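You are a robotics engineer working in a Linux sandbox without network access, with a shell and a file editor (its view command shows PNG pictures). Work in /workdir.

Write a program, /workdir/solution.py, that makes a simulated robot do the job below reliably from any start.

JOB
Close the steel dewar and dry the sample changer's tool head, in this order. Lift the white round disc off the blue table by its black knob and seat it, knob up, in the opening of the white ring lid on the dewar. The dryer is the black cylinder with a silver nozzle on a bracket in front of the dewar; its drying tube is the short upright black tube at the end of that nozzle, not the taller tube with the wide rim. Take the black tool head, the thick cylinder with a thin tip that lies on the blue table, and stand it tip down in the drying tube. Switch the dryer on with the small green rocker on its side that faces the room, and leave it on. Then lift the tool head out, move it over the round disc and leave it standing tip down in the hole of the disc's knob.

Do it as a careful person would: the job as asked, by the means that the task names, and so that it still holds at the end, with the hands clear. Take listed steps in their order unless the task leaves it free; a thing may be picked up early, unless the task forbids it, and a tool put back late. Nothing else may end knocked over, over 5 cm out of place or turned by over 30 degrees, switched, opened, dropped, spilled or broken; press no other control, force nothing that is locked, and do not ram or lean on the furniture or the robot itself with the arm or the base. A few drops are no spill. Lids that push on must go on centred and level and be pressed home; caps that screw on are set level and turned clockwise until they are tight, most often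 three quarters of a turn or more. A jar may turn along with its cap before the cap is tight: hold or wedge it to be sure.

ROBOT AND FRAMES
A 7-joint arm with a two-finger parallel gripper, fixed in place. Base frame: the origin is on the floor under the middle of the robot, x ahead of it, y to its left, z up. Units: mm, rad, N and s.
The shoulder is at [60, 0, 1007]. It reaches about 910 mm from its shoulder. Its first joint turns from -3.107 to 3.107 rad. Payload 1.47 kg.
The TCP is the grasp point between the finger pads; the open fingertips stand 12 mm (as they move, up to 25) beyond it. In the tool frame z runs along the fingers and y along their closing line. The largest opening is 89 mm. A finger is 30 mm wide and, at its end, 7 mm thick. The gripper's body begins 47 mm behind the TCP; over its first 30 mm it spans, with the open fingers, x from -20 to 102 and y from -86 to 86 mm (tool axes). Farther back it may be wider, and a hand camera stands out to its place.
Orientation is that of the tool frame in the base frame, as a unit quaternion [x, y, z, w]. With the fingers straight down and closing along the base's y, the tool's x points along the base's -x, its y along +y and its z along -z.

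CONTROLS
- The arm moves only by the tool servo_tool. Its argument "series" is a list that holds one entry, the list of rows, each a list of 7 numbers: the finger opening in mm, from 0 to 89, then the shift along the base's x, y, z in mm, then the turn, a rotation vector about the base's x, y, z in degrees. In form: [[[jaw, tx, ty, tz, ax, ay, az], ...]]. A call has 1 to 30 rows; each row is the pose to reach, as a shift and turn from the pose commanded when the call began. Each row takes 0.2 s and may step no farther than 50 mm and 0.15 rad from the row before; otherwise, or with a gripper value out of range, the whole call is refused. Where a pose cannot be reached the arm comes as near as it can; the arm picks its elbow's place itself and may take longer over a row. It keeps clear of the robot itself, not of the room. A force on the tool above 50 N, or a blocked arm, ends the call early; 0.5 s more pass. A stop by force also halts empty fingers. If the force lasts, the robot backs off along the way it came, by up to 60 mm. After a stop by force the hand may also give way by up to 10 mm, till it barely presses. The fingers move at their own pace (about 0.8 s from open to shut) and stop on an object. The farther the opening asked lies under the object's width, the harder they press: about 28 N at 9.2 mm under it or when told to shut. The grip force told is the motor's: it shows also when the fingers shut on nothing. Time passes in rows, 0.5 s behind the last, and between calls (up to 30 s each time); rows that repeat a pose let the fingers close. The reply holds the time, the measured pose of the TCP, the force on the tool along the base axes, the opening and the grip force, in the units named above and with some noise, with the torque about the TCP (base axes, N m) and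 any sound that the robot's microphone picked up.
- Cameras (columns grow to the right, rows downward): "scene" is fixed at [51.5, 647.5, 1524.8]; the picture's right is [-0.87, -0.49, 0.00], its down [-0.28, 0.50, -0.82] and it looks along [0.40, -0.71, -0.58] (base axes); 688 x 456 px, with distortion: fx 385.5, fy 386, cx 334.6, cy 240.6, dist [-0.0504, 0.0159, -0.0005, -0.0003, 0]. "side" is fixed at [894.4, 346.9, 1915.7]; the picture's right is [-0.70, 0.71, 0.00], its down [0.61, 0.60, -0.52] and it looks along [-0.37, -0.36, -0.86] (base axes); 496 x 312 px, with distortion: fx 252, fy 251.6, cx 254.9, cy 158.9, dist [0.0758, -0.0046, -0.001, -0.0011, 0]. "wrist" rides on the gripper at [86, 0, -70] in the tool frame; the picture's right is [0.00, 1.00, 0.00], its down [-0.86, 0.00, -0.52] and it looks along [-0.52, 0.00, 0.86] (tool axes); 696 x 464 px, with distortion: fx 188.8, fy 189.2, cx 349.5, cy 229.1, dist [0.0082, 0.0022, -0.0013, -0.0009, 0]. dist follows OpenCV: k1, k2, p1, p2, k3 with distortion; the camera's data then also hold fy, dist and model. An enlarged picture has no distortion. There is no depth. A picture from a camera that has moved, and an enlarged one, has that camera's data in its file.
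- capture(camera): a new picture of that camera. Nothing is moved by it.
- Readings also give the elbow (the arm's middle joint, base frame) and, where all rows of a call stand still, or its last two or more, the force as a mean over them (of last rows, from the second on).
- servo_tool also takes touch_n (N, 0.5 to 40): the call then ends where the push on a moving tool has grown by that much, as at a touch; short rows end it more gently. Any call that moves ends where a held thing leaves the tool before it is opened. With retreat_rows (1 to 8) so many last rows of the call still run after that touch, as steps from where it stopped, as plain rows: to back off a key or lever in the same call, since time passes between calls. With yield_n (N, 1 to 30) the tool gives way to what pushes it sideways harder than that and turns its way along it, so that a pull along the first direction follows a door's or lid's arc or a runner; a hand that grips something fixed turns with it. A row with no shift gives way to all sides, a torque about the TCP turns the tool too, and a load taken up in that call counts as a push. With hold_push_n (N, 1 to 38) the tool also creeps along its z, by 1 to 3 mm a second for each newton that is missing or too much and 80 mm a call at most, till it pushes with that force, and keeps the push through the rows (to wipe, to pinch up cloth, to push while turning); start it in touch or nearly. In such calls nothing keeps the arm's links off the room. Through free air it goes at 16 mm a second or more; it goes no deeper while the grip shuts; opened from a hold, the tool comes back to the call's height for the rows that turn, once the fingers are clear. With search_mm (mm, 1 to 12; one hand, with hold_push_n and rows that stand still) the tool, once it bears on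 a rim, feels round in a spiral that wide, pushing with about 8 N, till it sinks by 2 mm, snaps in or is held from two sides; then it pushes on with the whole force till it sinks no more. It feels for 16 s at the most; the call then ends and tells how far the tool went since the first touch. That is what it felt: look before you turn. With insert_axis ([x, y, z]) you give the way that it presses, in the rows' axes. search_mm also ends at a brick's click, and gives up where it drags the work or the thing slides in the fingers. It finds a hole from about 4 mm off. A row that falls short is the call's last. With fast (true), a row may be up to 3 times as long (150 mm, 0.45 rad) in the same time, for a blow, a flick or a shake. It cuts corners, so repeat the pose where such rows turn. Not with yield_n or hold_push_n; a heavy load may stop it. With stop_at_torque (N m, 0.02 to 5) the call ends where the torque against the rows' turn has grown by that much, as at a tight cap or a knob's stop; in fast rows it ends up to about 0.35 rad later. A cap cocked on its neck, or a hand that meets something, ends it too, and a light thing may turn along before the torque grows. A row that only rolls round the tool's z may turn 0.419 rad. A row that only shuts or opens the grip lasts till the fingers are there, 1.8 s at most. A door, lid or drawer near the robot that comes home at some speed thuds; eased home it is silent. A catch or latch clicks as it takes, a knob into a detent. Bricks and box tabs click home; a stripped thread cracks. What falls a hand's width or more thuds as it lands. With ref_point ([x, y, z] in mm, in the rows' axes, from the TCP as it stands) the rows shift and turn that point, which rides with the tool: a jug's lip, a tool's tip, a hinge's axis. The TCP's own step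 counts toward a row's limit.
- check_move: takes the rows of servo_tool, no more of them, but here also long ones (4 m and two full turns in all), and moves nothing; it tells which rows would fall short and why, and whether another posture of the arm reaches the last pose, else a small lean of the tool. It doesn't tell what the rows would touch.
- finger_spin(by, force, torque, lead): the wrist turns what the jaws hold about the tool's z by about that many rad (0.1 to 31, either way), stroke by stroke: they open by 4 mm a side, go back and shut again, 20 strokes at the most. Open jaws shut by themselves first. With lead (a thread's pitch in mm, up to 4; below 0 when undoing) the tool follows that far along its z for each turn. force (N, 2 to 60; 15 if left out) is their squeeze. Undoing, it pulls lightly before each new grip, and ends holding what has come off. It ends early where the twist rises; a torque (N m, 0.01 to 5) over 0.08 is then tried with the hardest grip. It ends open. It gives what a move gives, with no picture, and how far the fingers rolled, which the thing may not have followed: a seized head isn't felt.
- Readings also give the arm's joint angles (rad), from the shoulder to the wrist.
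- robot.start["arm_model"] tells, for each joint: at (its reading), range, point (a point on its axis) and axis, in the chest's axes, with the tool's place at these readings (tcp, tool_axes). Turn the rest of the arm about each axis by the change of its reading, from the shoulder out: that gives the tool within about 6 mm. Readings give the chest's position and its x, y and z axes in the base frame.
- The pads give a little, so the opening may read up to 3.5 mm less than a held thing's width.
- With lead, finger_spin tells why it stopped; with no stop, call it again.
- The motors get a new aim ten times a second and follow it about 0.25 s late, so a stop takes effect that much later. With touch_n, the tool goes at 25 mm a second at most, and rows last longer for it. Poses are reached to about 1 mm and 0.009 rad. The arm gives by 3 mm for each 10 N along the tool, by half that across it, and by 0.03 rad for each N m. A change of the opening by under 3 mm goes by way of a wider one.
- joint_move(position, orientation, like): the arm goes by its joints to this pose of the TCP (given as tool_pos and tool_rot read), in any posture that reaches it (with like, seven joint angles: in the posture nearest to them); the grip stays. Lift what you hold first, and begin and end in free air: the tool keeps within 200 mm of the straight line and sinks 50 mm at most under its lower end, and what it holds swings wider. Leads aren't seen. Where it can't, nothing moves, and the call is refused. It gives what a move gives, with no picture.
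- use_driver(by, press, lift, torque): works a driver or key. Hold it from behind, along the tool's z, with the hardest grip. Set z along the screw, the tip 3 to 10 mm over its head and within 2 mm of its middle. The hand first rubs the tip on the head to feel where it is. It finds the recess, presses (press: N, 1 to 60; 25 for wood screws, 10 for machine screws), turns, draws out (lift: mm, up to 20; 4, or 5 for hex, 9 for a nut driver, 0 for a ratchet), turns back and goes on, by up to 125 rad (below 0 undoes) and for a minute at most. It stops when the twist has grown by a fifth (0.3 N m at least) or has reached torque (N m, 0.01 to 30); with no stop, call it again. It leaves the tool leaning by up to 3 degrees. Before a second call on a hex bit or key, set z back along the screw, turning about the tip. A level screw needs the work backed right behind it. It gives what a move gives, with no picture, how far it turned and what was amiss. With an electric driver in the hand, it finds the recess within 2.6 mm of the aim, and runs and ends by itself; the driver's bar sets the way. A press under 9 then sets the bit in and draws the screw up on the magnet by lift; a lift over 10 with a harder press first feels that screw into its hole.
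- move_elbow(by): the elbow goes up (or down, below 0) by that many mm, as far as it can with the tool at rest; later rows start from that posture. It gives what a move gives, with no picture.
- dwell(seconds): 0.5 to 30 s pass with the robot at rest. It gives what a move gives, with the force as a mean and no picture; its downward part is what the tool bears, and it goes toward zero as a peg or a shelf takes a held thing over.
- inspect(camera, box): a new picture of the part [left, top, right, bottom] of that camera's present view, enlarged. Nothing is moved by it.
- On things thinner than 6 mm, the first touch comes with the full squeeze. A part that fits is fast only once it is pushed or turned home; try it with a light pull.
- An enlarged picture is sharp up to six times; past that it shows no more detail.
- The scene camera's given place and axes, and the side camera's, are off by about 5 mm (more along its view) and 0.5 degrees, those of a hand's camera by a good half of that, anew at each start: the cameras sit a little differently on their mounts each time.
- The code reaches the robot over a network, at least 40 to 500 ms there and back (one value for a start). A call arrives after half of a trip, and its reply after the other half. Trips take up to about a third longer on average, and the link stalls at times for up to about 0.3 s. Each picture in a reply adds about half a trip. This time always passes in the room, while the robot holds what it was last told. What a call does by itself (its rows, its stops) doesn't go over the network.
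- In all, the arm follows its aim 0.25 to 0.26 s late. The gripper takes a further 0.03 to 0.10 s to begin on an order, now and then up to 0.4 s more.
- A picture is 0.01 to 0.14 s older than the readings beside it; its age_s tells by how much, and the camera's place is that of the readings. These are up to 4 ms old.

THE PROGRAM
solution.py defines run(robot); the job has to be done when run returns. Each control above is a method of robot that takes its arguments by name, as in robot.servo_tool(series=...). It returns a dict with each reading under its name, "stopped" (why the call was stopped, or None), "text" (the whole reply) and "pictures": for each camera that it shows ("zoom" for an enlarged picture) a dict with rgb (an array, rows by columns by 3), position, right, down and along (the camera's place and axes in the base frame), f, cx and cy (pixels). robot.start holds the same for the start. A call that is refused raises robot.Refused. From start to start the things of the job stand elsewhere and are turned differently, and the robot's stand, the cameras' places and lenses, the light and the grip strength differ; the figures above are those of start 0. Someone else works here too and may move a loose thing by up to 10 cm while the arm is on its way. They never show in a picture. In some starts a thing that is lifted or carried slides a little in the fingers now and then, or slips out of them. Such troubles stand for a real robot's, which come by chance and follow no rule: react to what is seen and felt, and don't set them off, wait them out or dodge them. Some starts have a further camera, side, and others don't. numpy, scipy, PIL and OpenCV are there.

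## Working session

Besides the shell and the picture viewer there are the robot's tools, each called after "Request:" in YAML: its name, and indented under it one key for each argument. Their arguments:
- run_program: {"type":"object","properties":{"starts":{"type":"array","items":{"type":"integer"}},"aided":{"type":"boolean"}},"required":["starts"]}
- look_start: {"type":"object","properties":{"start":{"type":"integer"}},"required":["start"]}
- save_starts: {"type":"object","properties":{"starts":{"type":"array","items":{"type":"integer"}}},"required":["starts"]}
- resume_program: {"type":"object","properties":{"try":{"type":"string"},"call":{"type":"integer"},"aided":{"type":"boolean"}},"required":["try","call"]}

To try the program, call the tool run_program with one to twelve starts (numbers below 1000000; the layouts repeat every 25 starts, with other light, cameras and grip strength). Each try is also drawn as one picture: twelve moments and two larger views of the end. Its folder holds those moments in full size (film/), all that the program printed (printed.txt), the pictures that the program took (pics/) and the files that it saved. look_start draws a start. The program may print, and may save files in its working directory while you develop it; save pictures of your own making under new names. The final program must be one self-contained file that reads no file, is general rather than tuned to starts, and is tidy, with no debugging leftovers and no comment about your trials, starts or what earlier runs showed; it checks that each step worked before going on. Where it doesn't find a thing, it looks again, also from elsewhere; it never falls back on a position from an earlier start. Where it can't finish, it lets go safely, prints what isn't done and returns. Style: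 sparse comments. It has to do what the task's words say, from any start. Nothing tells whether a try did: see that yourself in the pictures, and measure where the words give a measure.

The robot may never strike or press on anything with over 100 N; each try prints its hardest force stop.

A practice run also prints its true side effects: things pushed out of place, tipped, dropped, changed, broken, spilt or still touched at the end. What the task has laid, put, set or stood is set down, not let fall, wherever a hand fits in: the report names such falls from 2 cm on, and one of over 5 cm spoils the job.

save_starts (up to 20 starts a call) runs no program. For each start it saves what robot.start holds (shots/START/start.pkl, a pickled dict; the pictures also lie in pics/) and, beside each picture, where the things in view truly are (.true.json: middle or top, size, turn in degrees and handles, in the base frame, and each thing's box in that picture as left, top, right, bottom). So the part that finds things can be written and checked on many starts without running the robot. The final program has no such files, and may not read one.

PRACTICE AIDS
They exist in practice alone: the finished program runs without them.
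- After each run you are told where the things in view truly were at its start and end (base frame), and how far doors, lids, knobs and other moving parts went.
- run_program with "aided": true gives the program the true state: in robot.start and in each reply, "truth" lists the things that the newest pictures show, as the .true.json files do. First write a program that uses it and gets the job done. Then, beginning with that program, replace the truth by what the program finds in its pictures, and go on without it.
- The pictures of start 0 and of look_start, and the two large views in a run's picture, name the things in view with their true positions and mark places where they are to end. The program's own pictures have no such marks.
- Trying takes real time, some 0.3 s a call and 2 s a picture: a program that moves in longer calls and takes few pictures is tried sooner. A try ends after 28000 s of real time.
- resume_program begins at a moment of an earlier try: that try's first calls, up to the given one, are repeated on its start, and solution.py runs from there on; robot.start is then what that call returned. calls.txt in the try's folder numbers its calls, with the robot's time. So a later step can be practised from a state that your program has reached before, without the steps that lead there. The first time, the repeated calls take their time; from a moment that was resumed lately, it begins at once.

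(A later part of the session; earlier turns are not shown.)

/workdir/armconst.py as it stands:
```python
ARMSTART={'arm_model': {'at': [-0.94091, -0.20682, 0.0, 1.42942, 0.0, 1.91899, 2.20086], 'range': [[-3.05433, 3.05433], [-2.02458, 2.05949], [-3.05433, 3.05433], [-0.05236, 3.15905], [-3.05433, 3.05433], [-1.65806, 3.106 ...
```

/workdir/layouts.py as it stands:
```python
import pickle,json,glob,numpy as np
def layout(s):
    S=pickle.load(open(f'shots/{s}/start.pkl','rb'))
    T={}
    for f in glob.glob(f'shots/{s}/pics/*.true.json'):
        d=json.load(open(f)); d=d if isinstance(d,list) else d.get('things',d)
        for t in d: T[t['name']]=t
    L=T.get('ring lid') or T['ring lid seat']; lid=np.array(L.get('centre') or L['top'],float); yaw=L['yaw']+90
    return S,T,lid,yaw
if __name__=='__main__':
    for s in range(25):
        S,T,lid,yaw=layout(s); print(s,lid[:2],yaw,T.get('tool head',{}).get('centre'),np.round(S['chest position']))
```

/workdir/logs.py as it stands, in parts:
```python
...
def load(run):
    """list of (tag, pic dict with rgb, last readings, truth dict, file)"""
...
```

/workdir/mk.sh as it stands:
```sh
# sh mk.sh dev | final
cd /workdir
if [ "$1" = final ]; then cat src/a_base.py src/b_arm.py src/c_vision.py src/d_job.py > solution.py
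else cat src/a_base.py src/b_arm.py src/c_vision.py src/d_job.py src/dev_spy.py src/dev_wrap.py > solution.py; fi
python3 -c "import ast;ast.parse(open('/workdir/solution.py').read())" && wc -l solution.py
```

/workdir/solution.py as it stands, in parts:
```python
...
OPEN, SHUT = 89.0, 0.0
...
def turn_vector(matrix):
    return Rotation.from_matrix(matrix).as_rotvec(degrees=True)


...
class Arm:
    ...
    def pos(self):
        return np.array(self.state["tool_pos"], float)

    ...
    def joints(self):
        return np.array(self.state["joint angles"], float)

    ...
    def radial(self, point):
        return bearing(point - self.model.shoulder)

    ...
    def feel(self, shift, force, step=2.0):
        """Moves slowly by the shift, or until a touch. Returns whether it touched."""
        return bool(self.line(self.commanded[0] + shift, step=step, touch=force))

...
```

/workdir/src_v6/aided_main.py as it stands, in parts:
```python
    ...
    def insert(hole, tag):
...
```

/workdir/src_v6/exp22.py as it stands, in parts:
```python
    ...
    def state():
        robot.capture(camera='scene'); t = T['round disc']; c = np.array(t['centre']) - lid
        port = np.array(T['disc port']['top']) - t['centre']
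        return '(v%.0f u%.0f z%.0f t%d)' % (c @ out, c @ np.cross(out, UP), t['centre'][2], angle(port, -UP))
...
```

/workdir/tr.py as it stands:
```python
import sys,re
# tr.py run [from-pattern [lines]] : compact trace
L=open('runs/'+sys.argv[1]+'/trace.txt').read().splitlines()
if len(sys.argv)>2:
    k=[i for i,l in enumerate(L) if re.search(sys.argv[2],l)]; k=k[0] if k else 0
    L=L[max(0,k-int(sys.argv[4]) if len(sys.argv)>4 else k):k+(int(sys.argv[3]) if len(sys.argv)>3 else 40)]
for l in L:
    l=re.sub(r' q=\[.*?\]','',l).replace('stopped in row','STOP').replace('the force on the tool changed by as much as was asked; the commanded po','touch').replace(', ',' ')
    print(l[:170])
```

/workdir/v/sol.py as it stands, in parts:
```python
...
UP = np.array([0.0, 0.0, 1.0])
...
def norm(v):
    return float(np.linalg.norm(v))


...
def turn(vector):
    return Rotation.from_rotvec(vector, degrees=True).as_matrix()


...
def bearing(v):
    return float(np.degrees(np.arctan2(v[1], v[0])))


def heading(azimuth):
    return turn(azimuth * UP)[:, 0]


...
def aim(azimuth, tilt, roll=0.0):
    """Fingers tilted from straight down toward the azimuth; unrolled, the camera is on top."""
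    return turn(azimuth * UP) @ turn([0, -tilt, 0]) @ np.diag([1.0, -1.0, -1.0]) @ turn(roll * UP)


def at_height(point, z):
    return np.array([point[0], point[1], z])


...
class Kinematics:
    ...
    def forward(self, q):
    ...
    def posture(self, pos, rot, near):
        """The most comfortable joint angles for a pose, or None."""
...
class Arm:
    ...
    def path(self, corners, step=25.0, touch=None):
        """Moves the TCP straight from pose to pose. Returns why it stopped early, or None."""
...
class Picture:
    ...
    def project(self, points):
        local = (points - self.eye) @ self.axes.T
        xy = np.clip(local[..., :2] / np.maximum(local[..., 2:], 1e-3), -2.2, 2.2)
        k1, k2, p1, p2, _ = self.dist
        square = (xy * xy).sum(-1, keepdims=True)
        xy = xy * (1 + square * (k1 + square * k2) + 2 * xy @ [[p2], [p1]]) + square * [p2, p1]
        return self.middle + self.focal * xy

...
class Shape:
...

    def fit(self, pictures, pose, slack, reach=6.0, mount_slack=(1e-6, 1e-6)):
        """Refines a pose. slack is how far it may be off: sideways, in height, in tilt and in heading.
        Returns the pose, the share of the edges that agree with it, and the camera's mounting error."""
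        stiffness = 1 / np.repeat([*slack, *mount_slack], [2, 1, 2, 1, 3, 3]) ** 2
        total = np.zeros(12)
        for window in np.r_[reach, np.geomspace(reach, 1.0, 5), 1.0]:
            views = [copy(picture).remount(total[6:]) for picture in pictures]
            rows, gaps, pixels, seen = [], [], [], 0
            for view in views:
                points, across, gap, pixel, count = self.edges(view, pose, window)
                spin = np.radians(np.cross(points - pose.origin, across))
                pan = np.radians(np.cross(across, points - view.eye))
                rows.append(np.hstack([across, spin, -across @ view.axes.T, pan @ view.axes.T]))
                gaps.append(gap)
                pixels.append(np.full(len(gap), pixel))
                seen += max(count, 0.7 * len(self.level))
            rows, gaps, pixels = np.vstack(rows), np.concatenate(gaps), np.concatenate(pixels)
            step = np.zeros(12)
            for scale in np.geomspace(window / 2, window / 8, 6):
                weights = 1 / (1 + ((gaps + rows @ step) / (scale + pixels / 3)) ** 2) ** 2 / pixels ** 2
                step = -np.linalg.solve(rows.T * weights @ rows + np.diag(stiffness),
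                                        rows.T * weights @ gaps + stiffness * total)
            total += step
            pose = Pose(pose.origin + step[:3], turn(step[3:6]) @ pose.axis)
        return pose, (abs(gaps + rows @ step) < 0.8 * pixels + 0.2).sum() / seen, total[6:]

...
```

```bash
cd /workdir && grep -o "q=\[.*\]" runs/059_start60/trace.txt | sed -n '1p;5p;10p'; cat > t55.py <<'EOF'
from layouts import *
for s in range(25):
    S,T,lid,yaw=layout(s); a=np.radians(yaw); R=np.array([[np.cos(a),np.sin(a)],[-np.sin(a),np.cos(a)]])
    sh=R@(np.array([60,0])-lid[:2]); d=np.array([14,615])-sh
    print(s,yaw,sh.round(),'spot %.0f radial %.0f'%(np.hypot(*d),np.degrees(np.arctan2(d[1],d[0]))),end=' | ' if s%2==0 else '\n')
EOF
python3 t55.py; ls shots/15/pics shots/19/pics; python3 - <<'EOF'
import cv2
a=cv2.imread('/workdir/shots/19/pics/000_scene.png'); b=cv2.imread('/workdir/shots/15/pics/000_scene.png')
cv2.imwrite('/workdir/v/m.png',cv2.resize(cv2.hconcat([a,cv2.resize(b,a.shape[1::-1])]),None,fx=1.3,fy=1.3))
EOF
```

```text
q=[0.34, 0.92, 0.16, 1.24, 1.28, 0.79, -0.15]
q=[0.22, 0.9, 0.31, 1.34, 1.57, 0.79, -0.27]
q=[0.09, 0.89, 0.48, 1.47, 1.97, 0.85, -0.43]
0 0.0 [-619.  218.] spot 747 radial 32 | 1 0.0 [-619.  168.] spot 775 radial 35
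2 45.0 [-537.  125.] spot 737 radial 42 | 3 45.0 [-537.   76.] spot 771 radial 44
4 45.0 [-587.   75.] spot 808 radial 42 | 5 45.0 [-587.   75.] spot 808 radial 42
6 45.0 [-586.  125.] spot 775 radial 39 | 7 0.0 [-569.  168.] spot 735 radial 37
8 0.0 [-419.  318.] spot 525 radial 34 | 9 45.0 [-537.  125.] spot 737 radial 42
10 0.0 [-619.  168.] spot 775 radial 35 | 11 0.0 [-569.  168.] spot 735 radial 37
12 0.0 [-619.  218.] spot 747 radial 32 | 13 0.0 [-569.  218.] spot 705 radial 34
14 45.0 [-537.  125.] spot 737 radial 42 | 15 45.0 [-486.  126.] spot 700 radial 44
16 45.0 [-587.   75.] spot 808 radial 42 | 17 0.0 [-569.  168.] spot 735 radial 37
18 45.0 [-587.   75.] spot 808 radial 42 | 19 0.0 [-369.  268.] spot 517 radial 42
20 45.0 [-587.  175.] spot 745 radial 36 | 21 0.0 [-569.  218.] spot 705 radial 34
22 45.0 [-537.  125.] spot 737 radial 42 | 23 0.0 [-619.  168.] spot 775 radial 35
24 0.0 [-569.  168.] spot 735 radial 37 | shots/15/pics:
000_scene.json
000_scene.png
000_scene.true.json
000_side.json
000_side.png
000_side.true.json
000_wrist.json
000_wrist.png
000_wrist.true.json

shots/19/pics:
000_scene.json
000_scene.png
000_scene.true.json
000_side.json
000_side.png
000_side.true.json
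000_wrist.json
000_wrist.png
000_wrist.true.json
```

View /workdir/v/m.png

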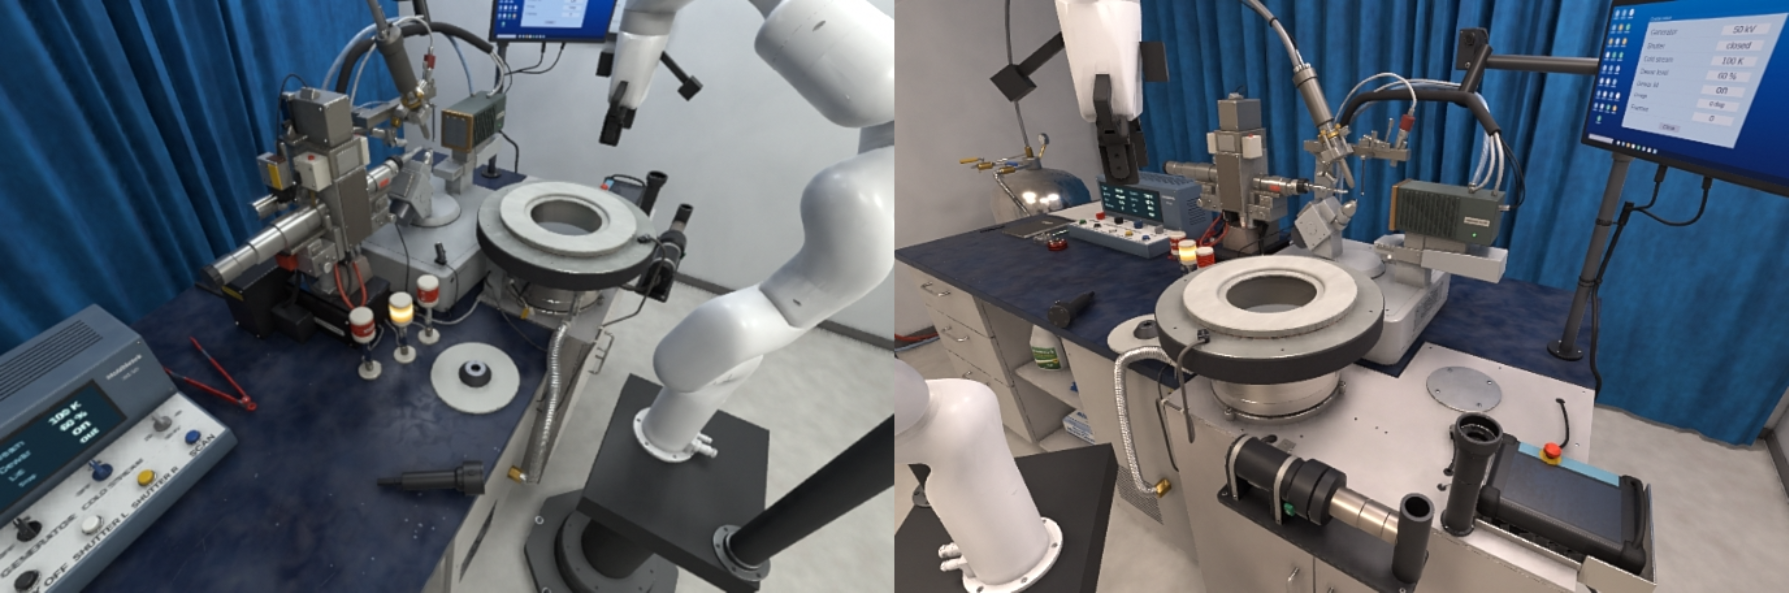

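```bash
cd /workdir && head -30 haz.py | cut -c1-200; cat t47.py | head -30 | cut -c1-200; cat > t56.py <<'EOF'
import sys; sys.path.insert(0,'v')
from sol import *
from layouts import layout
import glob
# station-frame overlays of a candidate hose path
H=np.array([[-60,110,880],[-80,180,880],[-100,240,870],[-118,290,835],[-130,320,770],[-135,330,650]],float)
ims=[]
for s in (19,15,8,3,0,22):
    S,T,lid,yaw=layout(s); R=turn(yaw*UP)
    for cam in ('scene','side'):
        if cam not in S['pictures']: continue
        P=Picture(S['pictures'][cam]); W=at_height(lid,0)+H@R.T; px=P.project(W)
        c=px[2]; w=70 if cam=='scene' else 50
        if not (w<c[0]<P.rgb.shape[1]-w and w<c[1]<P.rgb.shape[0]-w): continue
        x0,y0=int(c[0]-w),int(c[1]-w); k=300/(2*w)
        im=cv2.resize(P.rgb[y0:y0+2*w,x0:x0+2*w,::-1].astype(np.uint8),(300,300),interpolation=cv2.INTER_CUBIC)
        for x,y in px: cv2.circle(im,(int((x-x0+.5)*k),int((y-y0+.5)*k)),2,(0,0,255),-1)
        cv2.putText(im,'%d %s'%(s,cam),(5,15),0,.5,(0,255,0)); ims.append(im)
ims+= [0*ims[0]]*(-len(ims)%5)
cv2.imwrite('v/m.png',np.vstack([np.hstack(ims[i:i+5]) for i in range(0,len(ims),5)]))
EOF
python3 t56.py
```

```text
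import pickle,numpy as np,glob,sys
from scipy.spatial.transform import Rotation as R
rows=[]
for run in sorted(sum([glob.glob('runs/'+a+'*') for a in sys.argv[1:]],[])):
    L=pickle.load(open(run+'/log.pkl','rb'));T={};g=None;F=max(e['out'].get('gripper_force',0) for e in L)
    for i,e in enumerate(L):
        o=e['out']; T.update({t['name']:t for t in o.get('truth',[]) if e['pics']})
        if 'opening' not in o: continue
        if g is None and o['gripper_force']>0.88*F and 69<o['opening']<73 and e['tag']=='start' and L[i-1]['out'].get('opening',0)>75:
            r=R.from_quat(o['tool_rot']).as_matrix(); t=T['round disc']; c=(np.array(t['centre'])-o['tool_pos'])@r
            r0=R.from_quat(L[i-1]['out']['tool_rot']).as_matrix()
            g=dict(run=run[5:],yaw=(t['yaw']-np.degrees(np.arctan2(r[1,0],r[0,0])))%360,o=o['opening'],x=c[0],F=o['gripper_force'],roll=np.degrees(r[2,1]),roll0=np.degrees(r0[2,1]),pitch=np.degrees(r[
        if g:
            dt=o['t']-L[i-1]['last']['t']; s=o.get('stopped') or ''
            bad=o['opening']<69 or 'left' in s
            if o['opening']>75 and not bad: g['end']=0; rows.append(g); g=None; continue
            if not g['first'] and (bad or dt>6 and 'as much' not in s): g['n']+=(int(s.split('row ')[1].split(':')[0])/30 if 'left' in s else 0.5 if bad else 1)
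            if bad: g['end']=2 if g['first'] else 1; g['lost']=o['opening']<50; rows.append(g); g=None
            else: g['first']=False
def table(name,f,edges):
    print(name,end=': ')
    for a,b in zip(edges,edges[1:]):
        S=[g for g in rows if a<=f(g)<b]
        print('[%g,%g) %d/%.0f first %d/%d'%(a,b,sum(g['end']==1 for g in S),sum(g['n'] for g in S),sum(g['end']==2 for g in S),len(S)),end=' | ')
    print()
print(len(rows),'lost share',np.mean([g['lost'] for g in rows if g['end']==1]))
for r in sorted({g['run'] for g in rows}): S=[g for g in rows if g['run']==r]; print(r,sum(g['end']==1 for g in S),round(sum(g['n'] for g in S)),end='; ')
print(); rows=[g for g in rows if g['run']!='027_start8'] 
table('phase',lambda g:min(g['yaw']%15,15-g['yaw']%15),[0,1.5,3,4.5,6,7.6])
table('phase30',lambda g:min(g['yaw']%30,30-g['yaw']%30),[0,3,6,9,12,15.1])
import sys,numpy as np
sys.path.insert(0,'v'); from sol import *
from layouts import layout
from multiprocessing import Pool
def one(a):
    s,(u,v),roll,sides=a
    S,T,lid,yaw=layout(s); K=Kinematics(S)
    c=at_height(lid+turn(yaw*UP)@[u,v,0],840); rad=bearing(c-K.shoulder)
    out='%2d (%3d,%d) d=%.0f rad=%2.0f'%(s,u,v,norm((c-K.shoulder)[:2]),rad-yaw)
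    for side in sides:
        az=rad+side; p=c-100*heading(az)
        q=K.posture(p,aim(az,52,roll),np.zeros(7)); 
        if q is None: out+=' | %3d   --                      '%side; continue
        out+=' | %3d q3..7 %4.1f %.1f %4.1f %.1f %4.1f'%(side,*q[2:])
    return out
if __name__=='__main__':
    with Pool(4) as P:
        print('\n'.join(P.map(one,[(s,uv,-90,(-25,-40,-55)) for s in (19,15,4,10) for uv in ((-20,320),(20,400),(90,490))])))
        print('\n'.join(P.map(one,[(s,(-10,380),90,(-60,-70,-80)) for s in (19,8,15,3,4,10,0)])))
```

View /workdir/v/m.png

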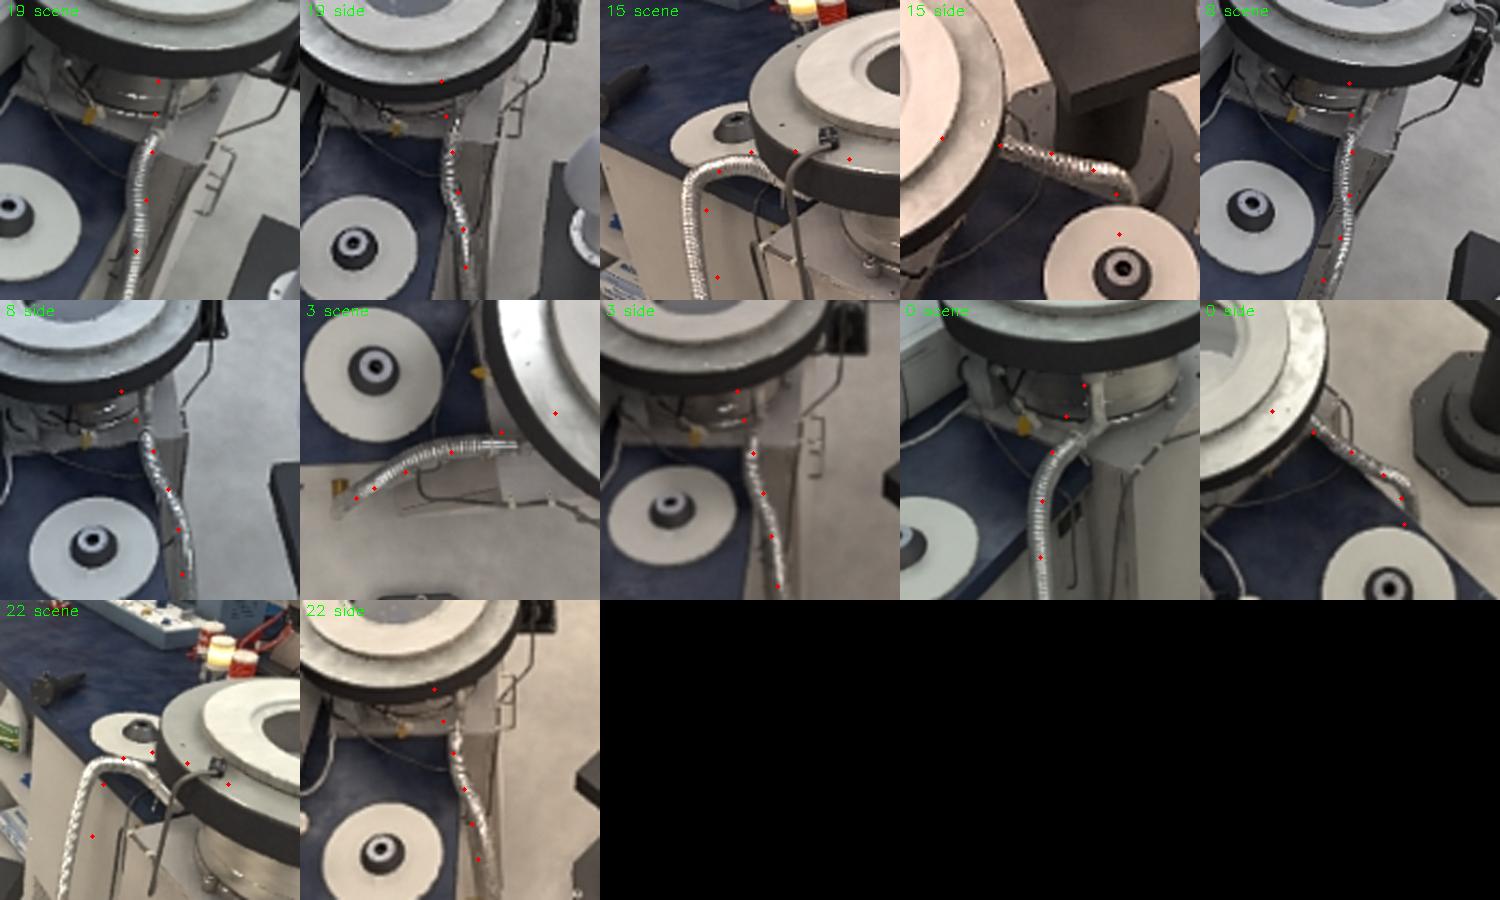

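```bash
cd /workdir && cat > t57.py <<'EOF'
import sys; sys.path.insert(0,'v')
from sol import *
from layouts import layout
from multiprocessing import Pool
H=np.array([[-90,200,845],[-100,250,867],[-115,295,860],[-127,330,815],[-135,345,700]],float)
H=np.vstack([np.linspace(a,b,8) for a,b in zip(H,H[1:])])
def one(a):
    s,spot,side,tilt,roll,h=a
    S,T,lid,yaw=layout(s); K=Kinematics(S); R=turn(yaw*UP); o=at_height(lid,0)
    c=o+R@[*spot,800+h]; d=norm((c-K.shoulder)[:2]); rad=bearing(c-K.shoulder)
    if d>775: c=c-(d-775)*heading(rad)
    q=K.posture(c,aim(rad+side,tilt,roll),np.zeros(7))
    if q is None: return '%d --'%s
    p,r,pts,ax=K.forward(q); pts=(pts-o)@R; p=(p-o)@R
    line=np.vstack([np.linspace(a,b,20) for a,b in ((pts[3],pts[5]),(pts[5],pts[6]),(pts[6],p))])
    dh=np.linalg.norm(line[:,None]-H[None],axis=2).min()
    rr=np.maximum(np.hypot(line[:,0],line[:,1])-217,0); zz=np.maximum(abs(line[:,2]-975)-25,0)
    return '%2d q %s j6 %s j7 %s tcp %s hose %.0f flange %.0f'%(s,q.round(2),pts[5].round(),pts[6].round(),p.round(),dh,np.hypot(rr,zz).min())
if __name__=='__main__':
    with Pool(2) as P:
        for cfg in (((14,615),35,92,125,137),((14,615),35,90,115,80),((14,615),20,90,115,80),((14,615),10,90,115,80)):
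            print(cfg); print('\n'.join(P.map(one,[(s,*cfg) for s in (0,1,2,3,4,8,15,19)])))
EOF
OMP_NUM_THREADS=1 python3 t57.py
```

```text
((14, 615), 35, 92, 125, 137)
 0 q [ 0.28  0.75  0.1   1.63  2.15  1.07 -0.39] j6 [-121.  402.  992.] j7 [-44. 477. 932.] tcp [ 14. 615. 937.] hose 170 flange 201
 1 q [ 0.34  0.84  0.12  1.48  2.13  1.02 -0.34] j6 [-112.  396.  990.] j7 [-37. 474. 932.] tcp [ 14. 615. 937.] hose 165 flange 189
 2 q [ 1.23  0.72  0.1   1.68  2.16  1.08 -0.41] j6 [-83. 382. 993.] j7 [-21. 469. 932.] tcp [ 14. 615. 937.] hose 162 flange 162
 3 q [ 1.29  0.82  0.11  1.51  2.13  1.02 -0.35] j6 [-75. 378. 991.] j7 [-14. 468. 932.] tcp [ 14. 615. 937.] hose 160 flange 147
 4 q [ 1.24  0.84  0.11  1.48  2.13  1.02 -0.34] j6 [-109.  361.  990.] j7 [-44. 447. 932.] tcp [-10. 593. 937.] hose 145 flange 149
 8 q [ 0.2   0.23  0.02  2.49  2.12  1.37 -0.61] j6 [ -98.  391. 1000.] j7 [-39. 475. 932.] tcp [ 14. 615. 937.] hose 170 flange 186
15 q [ 1.26  0.62  0.08  1.84  2.18  1.14 -0.45] j6 [-68. 377. 995.] j7 [-14. 468. 932.] tcp [ 14. 615. 937.] hose 165 flange 153
19 q [ 0.33  0.21  0.02  2.52  2.11  1.38 -0.61] j6 [ -67.  378. 1000.] j7 [-19. 469. 932.] tcp [ 14. 615. 937.] hose 170 flange 165
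((14, 615), 35, 90, 115, 80)
 0 q [ 0.26  0.86  0.12  1.59  2.14  1.06 -0.62] j6 [-116.  402.  946.] j7 [-44. 477. 880.] tcp [ 14. 615. 880.] hose 138 flange 198
 1 q [ 0.33  0.94  0.13  1.44  2.12  1.01 -0.57] j6 [-108.  396.  944.] j7 [-37. 474. 880.] tcp [ 14. 615. 880.] hose 132 flange 185
 2 q [ 1.21  0.83  0.11  1.64  2.15  1.09 -0.64] j6 [-78. 383. 947.] j7 [-21. 469. 880.] tcp [ 14. 615. 880.] hose 129 flange 153
 3 q [ 1.27  0.93  0.13  1.46  2.12  1.02 -0.58] j6 [-71. 380. 945.] j7 [-14. 468. 880.] tcp [ 14. 615. 880.] hose 126 flange 136
 4 q [ 1.23  0.94  0.13  1.44  2.12  1.01 -0.57] j6 [-106.  362.  944.] j7 [-44. 447. 880.] tcp [-10. 593. 880.] hose 108 flange 143
 8 q [ 0.18  0.39  0.04  2.45  2.12  1.4  -0.89] j6 [-90. 390. 954.] j7 [-39. 475. 880.] tcp [ 14. 615. 880.] hose 136 flange 184
15 q [ 1.25  0.74  0.09  1.81  2.17  1.15 -0.69] j6 [-64. 378. 949.] j7 [-14. 468. 880.] tcp [ 14. 615. 880.] hose 132 flange 143
19 q [ 0.3   0.38  0.04  2.47  2.11  1.4  -0.89] j6 [-58. 378. 954.] j7 [-19. 469. 880.] tcp [ 14. 615. 880.] hose 138 flange 161
((14, 615), 20, 90, 115, 80)
 0 q [ 0.36  0.78  0.09  1.71  2.55  0.98 -0.85] j6 [-155.  434.  953.] j7 [-78. 497. 880.] tcp [ 14. 615. 880.] hose 168 flange 239
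 1 q [ 0.43  0.86  0.1   1.57  2.53  0.92 -0.82] j6 [-146.  426.  952.] j7 [-71. 492. 880.] tcp [ 14. 615. 880.] hose 162 flange 224
 2 q [ 1.31  0.75  0.09  1.76  2.56  1.   -0.86] j6 [-122.  408.  953.] j7 [-57. 483. 880.] tcp [ 14. 615. 880.] hose 146 flange 189
 3 q [ 1.37  0.85  0.1   1.59  2.54  0.93 -0.82] j6 [-114.  403.  952.] j7 [-51. 480. 880.] tcp [ 14. 615. 880.] hose 142 flange 172
 4 q [ 1.33  0.86  0.1   1.57  2.53  0.92 -0.82] j6 [-148.  386.  952.] j7 [-81. 461. 880.] tcp [-10. 593. 880.] hose 133 flange 180
 8 q [ 0.31  0.32  0.04  2.58  2.52  1.36 -1.  ] j6 [-138.  420.  955.] j7 [-73. 493. 880.] tcp [ 14. 615. 880.] hose 159 flange 224
15 q [ 1.35  0.66  0.07  1.93  2.57  1.07 -0.89] j6 [-110.  401.  954.] j7 [-51. 480. 880.] tcp [ 14. 615. 880.] hose 141 flange 178
19 q [ 0.44  0.3   0.04  2.61  2.51  1.38 -1.01] j6 [-110.  401.  955.] j7 [-56. 483. 880.] tcp [ 14. 615. 880.] hose 143 flange 194
((14, 615), 10, 90, 115, 80)
 0 q [ 0.22  0.78  0.32  1.74  2.79  0.9  -1.14] j6 [-169.  449.  956.] j7 [-97. 515. 880.] tcp [ 14. 615. 880.] hose 183 flange 248
 1 q [ 0.3   0.86  0.32  1.6   2.77  0.83 -1.13] j6 [-160.  440.  956.] j7 [-92. 509. 880.] tcp [ 14. 615. 880.] hose 176 flange 230
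 2 q [ 1.17  0.76  0.31  1.79  2.79  0.92 -1.14] j6 [-139.  421.  956.] j7 [-79. 498. 880.] tcp [ 14. 615. 880.] hose 160 flange 194
 3 q [ 1.24  0.85  0.32  1.62  2.78  0.84 -1.13] j6 [-130.  415.  956.] j7 [-73. 493. 880.] tcp [ 14. 615. 880.] hose 154 flange 174
 4 q [ 1.19  0.86  0.34  1.6   2.77  0.83 -1.14] j6 [-162.  398.  956.] j7 [-103.  475.  880.] tcp [-10. 593. 880.] hose 147 flange 184
 8 q [ 0.25  0.29  0.2   2.63  2.8   1.34 -1.12] j6 [-163.  443.  956.] j7 [-93. 510. 880.] tcp [ 14. 615. 880.] hose 179 flange 250
15 q [ 1.2   0.67  0.31  1.96  2.8   1.01 -1.14] j6 [-129.  414.  956.] j7 [-73. 493. 880.] tcp [ 14. 615. 880.] hose 154 flange 183
19 q [ 0.39  0.28  0.2   2.66  2.8   1.36 -1.12] j6 [-138.  421.  956.] j7 [-78. 497. 880.] tcp [ 14. 615. 880.] hose 160 flange 217
```

```bash
cd /workdir && cat > src/exp27.py <<'EOF'

def _run(robot):
    arm = Arm(robot); arm.jaw = SHUT
    spot = arm.pos; az = arm.radial(spot)
    first = aim(az - 10, 13)
    twist = turn_vector(aim(az + 35, 92, 118) @ first.T)
    print('twist', norm(twist))
    for share in (0.2, 0.3, 0.4, 0.5, 0.6, 0.7, 0.8, 0.9, 1.0):
        rot = turn(share * twist) @ first
        arm.line(at_height(spot, 845 + 70 * share), step=10); arm.line(arm.commanded[0], rot)
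        t = arm.feel(-90 * UP, 3, step=3)
        axis = arm.rot @ aim(0, 110)[:, 2]
        print(share, 'h %.0f' % (arm.pos[2] - 800), 'g', (-arm.rot[2]).round(2), 'incl %.0f' % np.degrees(np.arcsin(-axis[2])), 'tip %.0f' % ((arm.pos + arm.rot @ [0, 0, 6] + 112 * axis)[2] - 805), arm.opening, arm.state['ft_torque'], arm.joints.round(2), (arm.state['stopped'] or '')[:60])
    arm.line(at_height(spot, 930))
EOF
sh mk.sh dev; cat armconst.py src/exp27.py >> solution.py
```

```text
1045 solution.py
```

Request:
resume_program:
  try: "058_start60"
  call: 75
  aided: true

```text
start 60: the program ran to its end; ended at 217 s after 28 calls; force stops 0; side effects: tool head is still touched; picture: runs/061_start60/film.png
truly, at the start (base frame, mm): round disc middle [679.0, 184.0, 815.0], turned 111.0 degrees; ring lid seat top [679.0, -168.0, 1008.0], turned -90.0 degrees; tool head middle [652.0, 472.0, 825.0], turned -90.0 degrees; drying tube top [435.0, -554.0, 882.0], turned -90.0 degrees; disc port top [679.0, 184.0, 786.0], turned 111.0 degrees
truly, at the end (base frame, mm): round disc middle [679.0, -169.0, 1023.0], turned 21.0 degrees; ring lid seat top [679.0, -168.0, 1008.0], turned -90.0 degrees; tool head middle [715.0, 467.0, 889.0], turned 86.0 degrees; drying tube top [435.0, -554.0, 882.0], turned -90.0 degrees; disc port top [679.0, -169.0, 994.0], turned 21.0 degrees; left shutter lamp middle [902.0, 327.0, 885.0], turned -90.0 degrees; x-ray lamp middle [864.0, 250.0, 885.0], turned -90.0 degrees; lamp lead middle [938.0, 269.0, 809.0]; right shutter lamp middle [849.0, 173.0, 885.0], turned -90.0 degrees; lamp lead middle [916.0, 215.0, 809.0]; left mirror knob middle [990.0, 312.0, 1039.0], turned to 0.0 degrees (shut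 -150.0, open 150.0); scan button middle [1038.0, 650.0, 863.0], slid to -0.0 (shut 0.0, open 3.0); spot lamp lead middle [849.0, 59.0, 883.0]
truly, parts that move: yellow cable tag turns from -70 (shut) to 70 (open) degrees: 0 at the start, 0 to 0 on the way, 0 at the end; right mirror knob turns from -150 (shut) to 150 (open) degrees: 40 at the start, 40 to 40 on the way, 40 at the end; goniometer turntable turns from -16 (shut) to 16 (open) degrees: 0 at the start, 0 to 0 on the way, 0 at the end; red stop button slides from 0 (shut) to 5 (open) mm: 0 at the start, 0 to 0 on the way, 0 at the end; left mirror knob turns from -150 (shut) to 150 (open) degrees: 0 at the start, 0 to 0 on the way, 0 at the end; scan button slides from 0 (shut) to 3 (open) mm: -0 at the start, -0 to -0 on the way, -0 at the end
twist 110.93790437345105
0.2 h 33 g [-0.2   0.34  0.92] incl 7 tip 8 29.6 [0.02, -0.05, 0.0] [0.47 1.08 0.17 0.9  0.17 0.87 0.2 ] stopped in row 11: the force on the tool changed by as much 
0.3 h 46 g [-0.16  0.51  0.85] incl 8 tip 21 30.7 [0.04, 0.0, 0.01] [0.38 1.02 0.27 1.03 0.3  0.78 0.16] stopped in row 9: the force on the tool changed by as much a
0.4 h 44 g [-0.11  0.65  0.76] incl 9 tip 17 29.7 [-0.05, -0.04, -0.02] [0.28 1.01 0.38 1.13 0.44 0.68 0.09] stopped in row 12: the force on the tool changed by as much 
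0.5 h 40 g [-0.03  0.77  0.64] incl 11 tip 10 29.7 [0.0, -0.1, -0.02] [ 0.18  1.04  0.51  1.2   0.6   0.6  -0.01] stopped in row 16: the force on the tool changed by as much 
0.6 h 37 g [0.06 0.85 0.53] incl 13 tip 3 29.7 [-0.03, -0.13, 0.08] [ 0.09  1.08  0.64  1.26  0.75  0.52 -0.11] stopped in row 20: the force on the tool changed by as much 
0.7 h 43 g [0.16 0.91 0.39] incl 16 tip 4 29.7 [-0.2, -0.03, 0.0] [-0.01  1.14  0.77  1.3   0.9   0.48 -0.23] stopped in row 20: the force on the tool changed by as much 
0.8 h 52 g [0.26 0.94 0.24] incl 19 tip 9 29.7 [-0.17, -0.06, 0.0] [-0.11  1.21  0.92  1.34  1.06  0.45 -0.38] stopped in row 19: the force on the tool changed by as much 
0.9 h 58 g [0.37 0.92 0.1 ] incl 22 tip 10 29.7 [-0.15, -0.03, -0.02] [-0.18  1.31  1.05  1.36  1.24  0.42 -0.53] stopped in row 20: the force on the tool changed by as much 
1.0 h 61 g [ 0.45  0.9  -0.01] incl 25 tip 10 29.7 [-0.15, 0.06, -0.01] [-0.24  1.4   1.14  1.38  1.37  0.43 -0.67] stopped in row 20: the force on the tool changed by as much
```

```bash
cd /workdir && cat > t58.py <<'EOF'
import sys; sys.path.insert(0,'v')
from sol import *
from layouts import layout
from multiprocessing import Pool
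def one(a):
    s,legs=a
    S,T,lid,yaw=layout(s); K=Kinematics(S); R=turn(yaw*UP); o=at_height(lid,0)
    c=o+R@[14,615,800]; d=norm((c-K.shoulder)[:2]); rad=bearing(c-K.shoulder)
    if d>775: c=c-(d-775)*heading(rad)
    first=aim(rad-10,13); tw=turn_vector(aim(rad+35,92,118)@first.T)
    Q=[K.posture(c+h*UP,turn(k*tw)@first,np.zeros(7)) for k,h in legs]
    out='%2d '%s
    for a,b in zip(Q,Q[1:]):
        P=[K.forward(q)[:2] for q in np.linspace(a,b,5)]
        out+=' | '+' '.join('%.0f/%.0f/%.2f'%(p[2]-800,norm((p-c)[:2]),-r[2,2]) for p,r in P)+' dq %.1f'%abs(b-a).max()
    return out
if __name__=='__main__':
    with Pool(2) as P:
        for legs in (((0.15,45),(1,75)),((0.15,45),(0.6,52),(1,75)),((0.15,45),(0.45,52),(0.75,58),(1,75))):
            print(legs); print('\n'.join(P.map(one,[(s,legs) for s in (0,4,8,15)])))
EOF
OMP_NUM_THREADS=1 python3 t58.py
```

```text
((0.15, 45), (1, 75))
 0  | 45/0/0.94 20/47/0.81 28/72/0.54 53/57/0.23 75/0/-0.03 dq 1.9
 4  | 45/0/0.94 27/51/0.80 40/75/0.51 63/58/0.20 75/0/-0.03 dq 2.0
 8  | 45/0/0.94 -5/65/0.87 -5/97/0.62 30/77/0.29 75/0/-0.03 dq 1.7
15  | 45/0/0.94 12/49/0.83 16/76/0.58 44/62/0.25 75/0/-0.03 dq 1.9
((0.15, 45), (0.6, 52), (1, 75))
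 0  | 45/0/0.94 40/13/0.88 41/17/0.77 46/13/0.65 52/0/0.52 dq 1.1 | 52/0/0.52 50/15/0.39 56/21/0.25 65/16/0.10 75/0/-0.03 dq 0.8
 4  | 45/0/0.94 42/16/0.87 44/21/0.77 49/16/0.64 52/0/0.52 dq 1.1 | 52/0/0.52 51/15/0.39 57/21/0.25 65/16/0.10 75/0/-0.03 dq 0.9
 8  | 45/0/0.94 29/20/0.91 25/28/0.82 33/21/0.69 52/0/0.52 dq 1.2 | 52/0/0.52 49/15/0.39 54/20/0.25 63/15/0.10 75/0/-0.03 dq 0.6
15  | 45/0/0.94 37/11/0.88 37/16/0.79 42/13/0.66 52/0/0.52 dq 1.2 | 52/0/0.52 50/16/0.39 55/22/0.25 64/17/0.10 75/0/-0.03 dq 0.7
((0.15, 45), (0.45, 52), (0.75, 58), (1, 75))
 0  | 45/0/0.94 44/6/0.90 46/8/0.84 49/6/0.78 52/0/0.70 dq 0.7 | 52/0/0.70 49/7/0.62 49/9/0.53 53/7/0.42 58/0/0.31 dq 0.7 | 58/0/0.31 60/6/0.23 64/9/0.14 69/6/0.05 75/0/-0.03 dq 0.5
 4  | 45/0/0.94 45/8/0.90 46/11/0.84 49/8/0.77 52/0/0.70 dq 0.7 | 52/0/0.70 50/6/0.62 51/9/0.52 54/7/0.42 58/0/0.31 dq 0.8 | 58/0/0.31 60/6/0.23 64/9/0.14 70/7/0.05 75/0/-0.03 dq 0.5
 8  | 45/0/0.94 39/9/0.92 39/12/0.87 43/9/0.80 52/0/0.70 dq 0.9 | 52/0/0.70 46/9/0.63 45/12/0.53 50/9/0.43 58/0/0.31 dq 0.5 | 58/0/0.31 60/6/0.23 64/8/0.14 69/6/0.05 75/0/-0.03 dq 0.4
15  | 45/0/0.94 43/5/0.90 44/7/0.85 47/5/0.78 52/0/0.70 dq 0.8 | 52/0/0.70 47/8/0.62 47/11/0.53 51/8/0.43 58/0/0.31 dq 0.7 | 58/0/0.31 60/6/0.23 64/9/0.14 69/6/0.05 75/0/-0.03 dq 0.4
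```

```bash
cd /workdir && grep -c REFUSED runs/04[0-9]*/trace.txt runs/05[0-8]*/trace.txt | grep -v ":0"; grep -h -B1 -A1 REFUSED runs/04[4-9]*/trace.txt runs/05[0-7]*/trace.txt | cut -c1-170 | head -40
```

```text
runs/040_start19/trace.txt:1
runs/040_start4/trace.txt:2
runs/041_start18/trace.txt:2
runs/041_start3/trace.txt:2
runs/045_start13/trace.txt:1
runs/045_start15/trace.txt:1
runs/048_start17/trace.txt:2
runs/052_start0/trace.txt:3
runs/052_start14/trace.txt:1
runs/052_start18/trace.txt:3
runs/052_start19/trace.txt:2
runs/053_start13/trace.txt:2
runs/053_start17/trace.txt:2
runs/053_start2/trace.txt:3
runs/054_start17/trace.txt:4
runs/054_start2/trace.txt:4
runs/054_start7/trace.txt:3
runs/058_start54/trace.txt:10
      BEST held_tool q=0.88 [636.1, 386.3, 959.5] tilt 1.7 az -130
#50 joint_move REFUSED it found no way there; nothing moved
#51 servo t=108 p=[644.1, 396.6, 1050.1] F=[0.0, -0.7, -3.8] o=39.1 q=[0.35, 0.65, 0.12, 1.9, 2.69, 1.61, 0.22]  
--
      BEST held_tool q=0.95 [72.5, 684.0, 972.5] tilt 3.3 az 105
#71 joint_move REFUSED it found no way there; nothing moved
#72 servo t=155 p=[68.0, 698.8, 1049.6] F=[1.1, 0.5, 0.1] o=34.3 q=[1.29, 0.64, 0.14, 1.93, 2.69, 1.63, 0.2]  
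--
#59 servo t=101 p=[581.2, 243.0, 969.2] F=[0.7, 0.4, -2.5] o=8.0 q=[-1.17, -0.6, 1.63, 2.35, -0.09, 0.02, 2.46]  
#60 joint_move REFUSED it found no way there; nothing moved
#61 servo t=109 p=[567.5, 269.6, 1036.1] F=[0.1, 0.3, -2.9] o=8.0 q=[-0.89, -0.42, 1.33, 2.3, -0.58, 0.12, 1.82]  
--
#67 servo t=145 p=[600.8, 226.0, 968.4] F=[0.1, 0.2, -2.4] o=8.0 q=[-0.04, 0.1, 0.51, 2.18, -1.49, 0.48, -2.88]  
#68 joint_move REFUSED it found no way there; nothing moved
#69 servo t=152 p=[600.2, 225.8, 967.1] F=[0.6, 0.6, -2.5] o=8.0 q=[-0.02, 0.1, 0.49, 2.18, -1.49, 0.47, -1.44]  
--
#92 joint t=189 p=[651.8, 199.9, 970.4] F=[-0.4, -0.2, -1.5] o=8.1 q=[0.64, 0.46, -0.05, 1.63, -0.99, 1.18, 1.94]  
#93 joint_move REFUSED it found no way there; nothing moved
#94 servo t=197 p=[651.2, 200.1, 969.4] F=[0.7, 0.4, -2.8] o=8.1 q=[0.54, 0.46, 0.08, 1.63, -1.04, 1.22, 0.27]  
--
#167 joint t=352 p=[651.5, 199.5, 969.8] F=[0.6, 0.4, -2.1] o=7.9 q=[0.64, 0.46, -0.05, 1.63, -0.98, 1.17, 1.93]  
#168 joint_move REFUSED it found no way there; nothing moved
#169 servo t=360 p=[651.7, 199.0, 969.3] F=[-0.1, 0.1, -3.3] o=7.9 q=[0.54, 0.46, 0.08, 1.63, -1.04, 1.21, 0.27]  
--
#241 joint t=514 p=[651.5, 200.3, 969.8] F=[0.1, 0.6, -1.3] o=8.0 q=[0.66, 0.46, -0.08, 1.63, -0.98, 1.17, 1.93]  
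#242 joint_move REFUSED it found no way there; nothing moved
#243 servo t=522 p=[651.9, 200.6, 968.3] F=[0.4, 0.6, -2.3] o=8.0 q=[0.56, 0.46, 0.05, 1.62, -1.03, 1.2, 0.29]  
--
#181 joint t=300 p=[205.2, 550.6, 969.5] F=[0.4, 0.1, -2.8] o=8.0 q=[1.67, 0.3, -0.06, 1.86, -1.0, 1.17, 2.01]  
#182 joint_move REFUSED it found no way there; nothing moved
#183 servo t=308 p=[205.9, 550.7, 970.4] F=[0.1, -0.1, -2.9] o=8.0 q=[1.55, 0.3, 0.08, 1.86, -1.03, 1.19, 0.3]  
--
#76 joint t=161 p=[199.7, 613.2, 969.7] F=[-0.1, 1.0, -3.3] o=7.9 q=[1.66, 0.48, -0.05, 1.61, -0.99, 1.18, 1.93]  
#77 joint_move REFUSED it found no way there; nothing moved
#78 servo t=168 p=[199.4, 613.1, 969.1] F=[-0.6, -0.4, -3.2] o=7.9 q=[1.54, 0.48, 0.11, 1.61, -1.05, 1.22, 0.29]  
--
#168 joint t=375 p=[200.3, 613.4, 970.3] F=[-0.3, 0.8, -3.2] o=8.2 q=[1.65, 0.48, -0.04, 1.61, -0.98, 1.18, 1.92]  
#169 joint_move REFUSED it found no way there; nothing moved
#170 servo t=383 p=[200.3, 613.5, 969.8] F=[0.1, 0.1, -2.6] o=8.2 q=[1.53, 0.48, 0.11, 1.61, -1.05, 1.22, 0.27]  
--
```

```bash
cd /workdir && python3 - <<'EOF'
import pickle,glob
for run in sorted(glob.glob('runs/058*')+glob.glob('runs/055*')):
    L=pickle.load(open(run+'/log.pkl','rb')); last=None; out=[]
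    for k,e in enumerate(L):
        if not e['pics']: continue
        t={t['name']:t for t in e['out'].get('truth',[])}.get('ring lid seat')
        if t and (t['top'][:2],t['yaw'])!=last: last=(t['top'][:2],t['yaw']); out.append('%d %s %s'%(k,e['tag'],last))
    if len(out)>1: print(run[5:],out)
EOF
python3 tr.py 058_start52 carry_disc 22; python3 tr.py 058_start72 carry_disc 22
```

```text
055_start28 ['0 start ([493.0, 326.0], -45.0)', '92 measure-disc ([491.0, 328.0], -43.0)']
055_start35 ['0 start ([679.0, -168.0], -90.0)', '82 measure-disc ([681.0, -168.0], -90.0)']
055_start44 ['0 start ([429.0, -268.0], -90.0)', '48 measure-disc ([427.0, -268.0], -91.0)']
058_start52 ['0 start ([528.0, 291.0], -45.0)', '48 measure-disc ([527.0, 289.0], -43.0)']
058_start53 ['0 start ([493.0, 326.0], -45.0)', '47 measure-disc ([492.0, 324.0], -46.0)']
058_start58 ['0 start ([479.0, -318.0], -90.0)', '48 measure-disc ([477.0, -318.0], -89.0)']
058_start65 ['0 start ([493.0, 255.0], -45.0)', '47 measure-disc ([492.0, 253.0], -45.0)']
058_start69 ['0 start ([429.0, -268.0], -90.0)', '48 measure-disc ([431.0, -269.0], -90.0)']
058_start72 ['0 start ([528.0, 291.0], -45.0)', '63 measure-disc ([527.0, 289.0], -42.0)']
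>> carry_disc
#33 servo t=68 p=[305.3 534.9 857.7] F=[-0.8 0.5 -2.7] o=70.4  
#34 dwell t=70 p=[305.2 534.8 857.9] F=[0.1 -0.1 -2.3] o=70.4  
#35 servo t=74 p=[304.1 537.3 1030.5] F=[-0.8 -0.3 -2.7] o=70.4  
#36 dwell t=75 p=[304.2 537.2 1030.6] F=[0.0 0.2 -3.8] o=70.4  
#37 servo t=79 p=[457.0 368.2 1049.2] F=[-0.2 0.5 -2.0] o=70.4  
#38 dwell t=80 p=[456.9 368.3 1049.1] F=[-0.7 -0.1 -2.3] o=70.4  
>> lay_disc
#39 servo t=83 p=[526.9 291.1 1051.0] F=[-0.7 0.5 -3.3] o=70.4  
#40 servo t=86 p=[527.6 291.0 1038.8] F=[0.8 -0.2 -2.6] o=70.4 STOP 9: touchs 
#41 servo t=103 p=[526.4 288.9 1034.5] F=[13.8 4.0 3.8] o=70.4  
#42 servo t=105 p=[526.5 289.0 1034.6] F=[-0.2 -0.3 0.6] o=82.1  
#43 servo t=107 p=[521.7 287.2 1068.8] F=[0.9 -0.3 -0.5] o=82.1  
#44 joint t=109 p=[526.7 288.9 1074.4] F=[0.2 1.2 0.6] o=82.1  
#45 servo t=110 p=[526.7 288.9 1074.8] F=[0.5 0.5 0.2] o=88.7  
#46 servo t=113 p=[498.6 273.3 1158.6] F=[-0.1 -0.1 -0.3] o=88.7  
#47 joint t=115 p=[468.5 254.6 1151.6] F=[-0.2 -0.7 -0.1] o=88.7  
#48 inspect measure-disc | round disc [526.0 289.0 1023.0] t0 y-127.0 | tool head [56.0 724.0 825.0] t83 y-45.0
      BEST measure q=0.96 [525.7 288.6 1007.8] tilt 0.2 az 69
>> stand_tool
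>> take_lying_tool
>> locate
>> carry_disc
#48 servo t=100 p=[305.3 536.2 857.9] F=[0.0 0.1 -2.1] o=70.5  
#49 dwell t=101 p=[304.9 536.1 858.0] F=[-0.1 -0.6 -3.1] o=70.5  
#50 servo t=105 p=[303.7 537.1 1030.1] F=[0.3 0.3 -3.2] o=70.5  
#51 dwell t=107 p=[303.8 537.1 1029.9] F=[0.0 0.2 -3.0] o=70.5  
#52 servo t=110 p=[457.0 368.9 1048.4] F=[0.4 0.6 -2.2] o=70.5  
#53 dwell t=111 p=[456.9 368.8 1048.3] F=[0.3 0.9 -0.9] o=70.5  
>> lay_disc
#54 servo t=114 p=[528.0 291.8 1049.9] F=[0.3 -0.2 -3.1] o=70.5  
#55 servo t=116 p=[528.9 291.4 1036.4] F=[-0.4 -0.1 -1.5] o=70.5 STOP 11: touch 
#56 servo t=134 p=[527.8 289.6 1034.8] F=[8.0 7.6 4.8] o=70.5  
#57 servo t=136 p=[527.8 289.6 1034.8] F=[0.1 0.2 0.0] o=82.0  
#58 servo t=138 p=[524.8 284.5 1070.4] F=[0.8 0.6 0.5] o=82.0  
#59 joint t=139 p=[527.6 289.9 1075.6] F=[-0.5 -0.4 0.1] o=82.0  
#60 servo t=140 p=[527.6 289.9 1075.3] F=[-0.4 -0.2 0.1] o=89.0  
#61 servo t=142 p=[528.3 290.3 1159.5] F=[-0.1 -0.1 0.1] o=89.0  
#62 joint t=144 p=[469.0 255.5 1151.7] F=[0.0 -0.1 -0.1] o=89.0  
#63 inspect measure-disc | round disc [527.0 289.0 1023.0] t0 y-109.0 | tool head [56.0 724.0 825.0] t83 y-45.0
      BEST measure q=0.93 [527.0 289.2 1007.5] tilt 0.3 az 104
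>> stand_tool
>> take_lying_tool
>> locate
```

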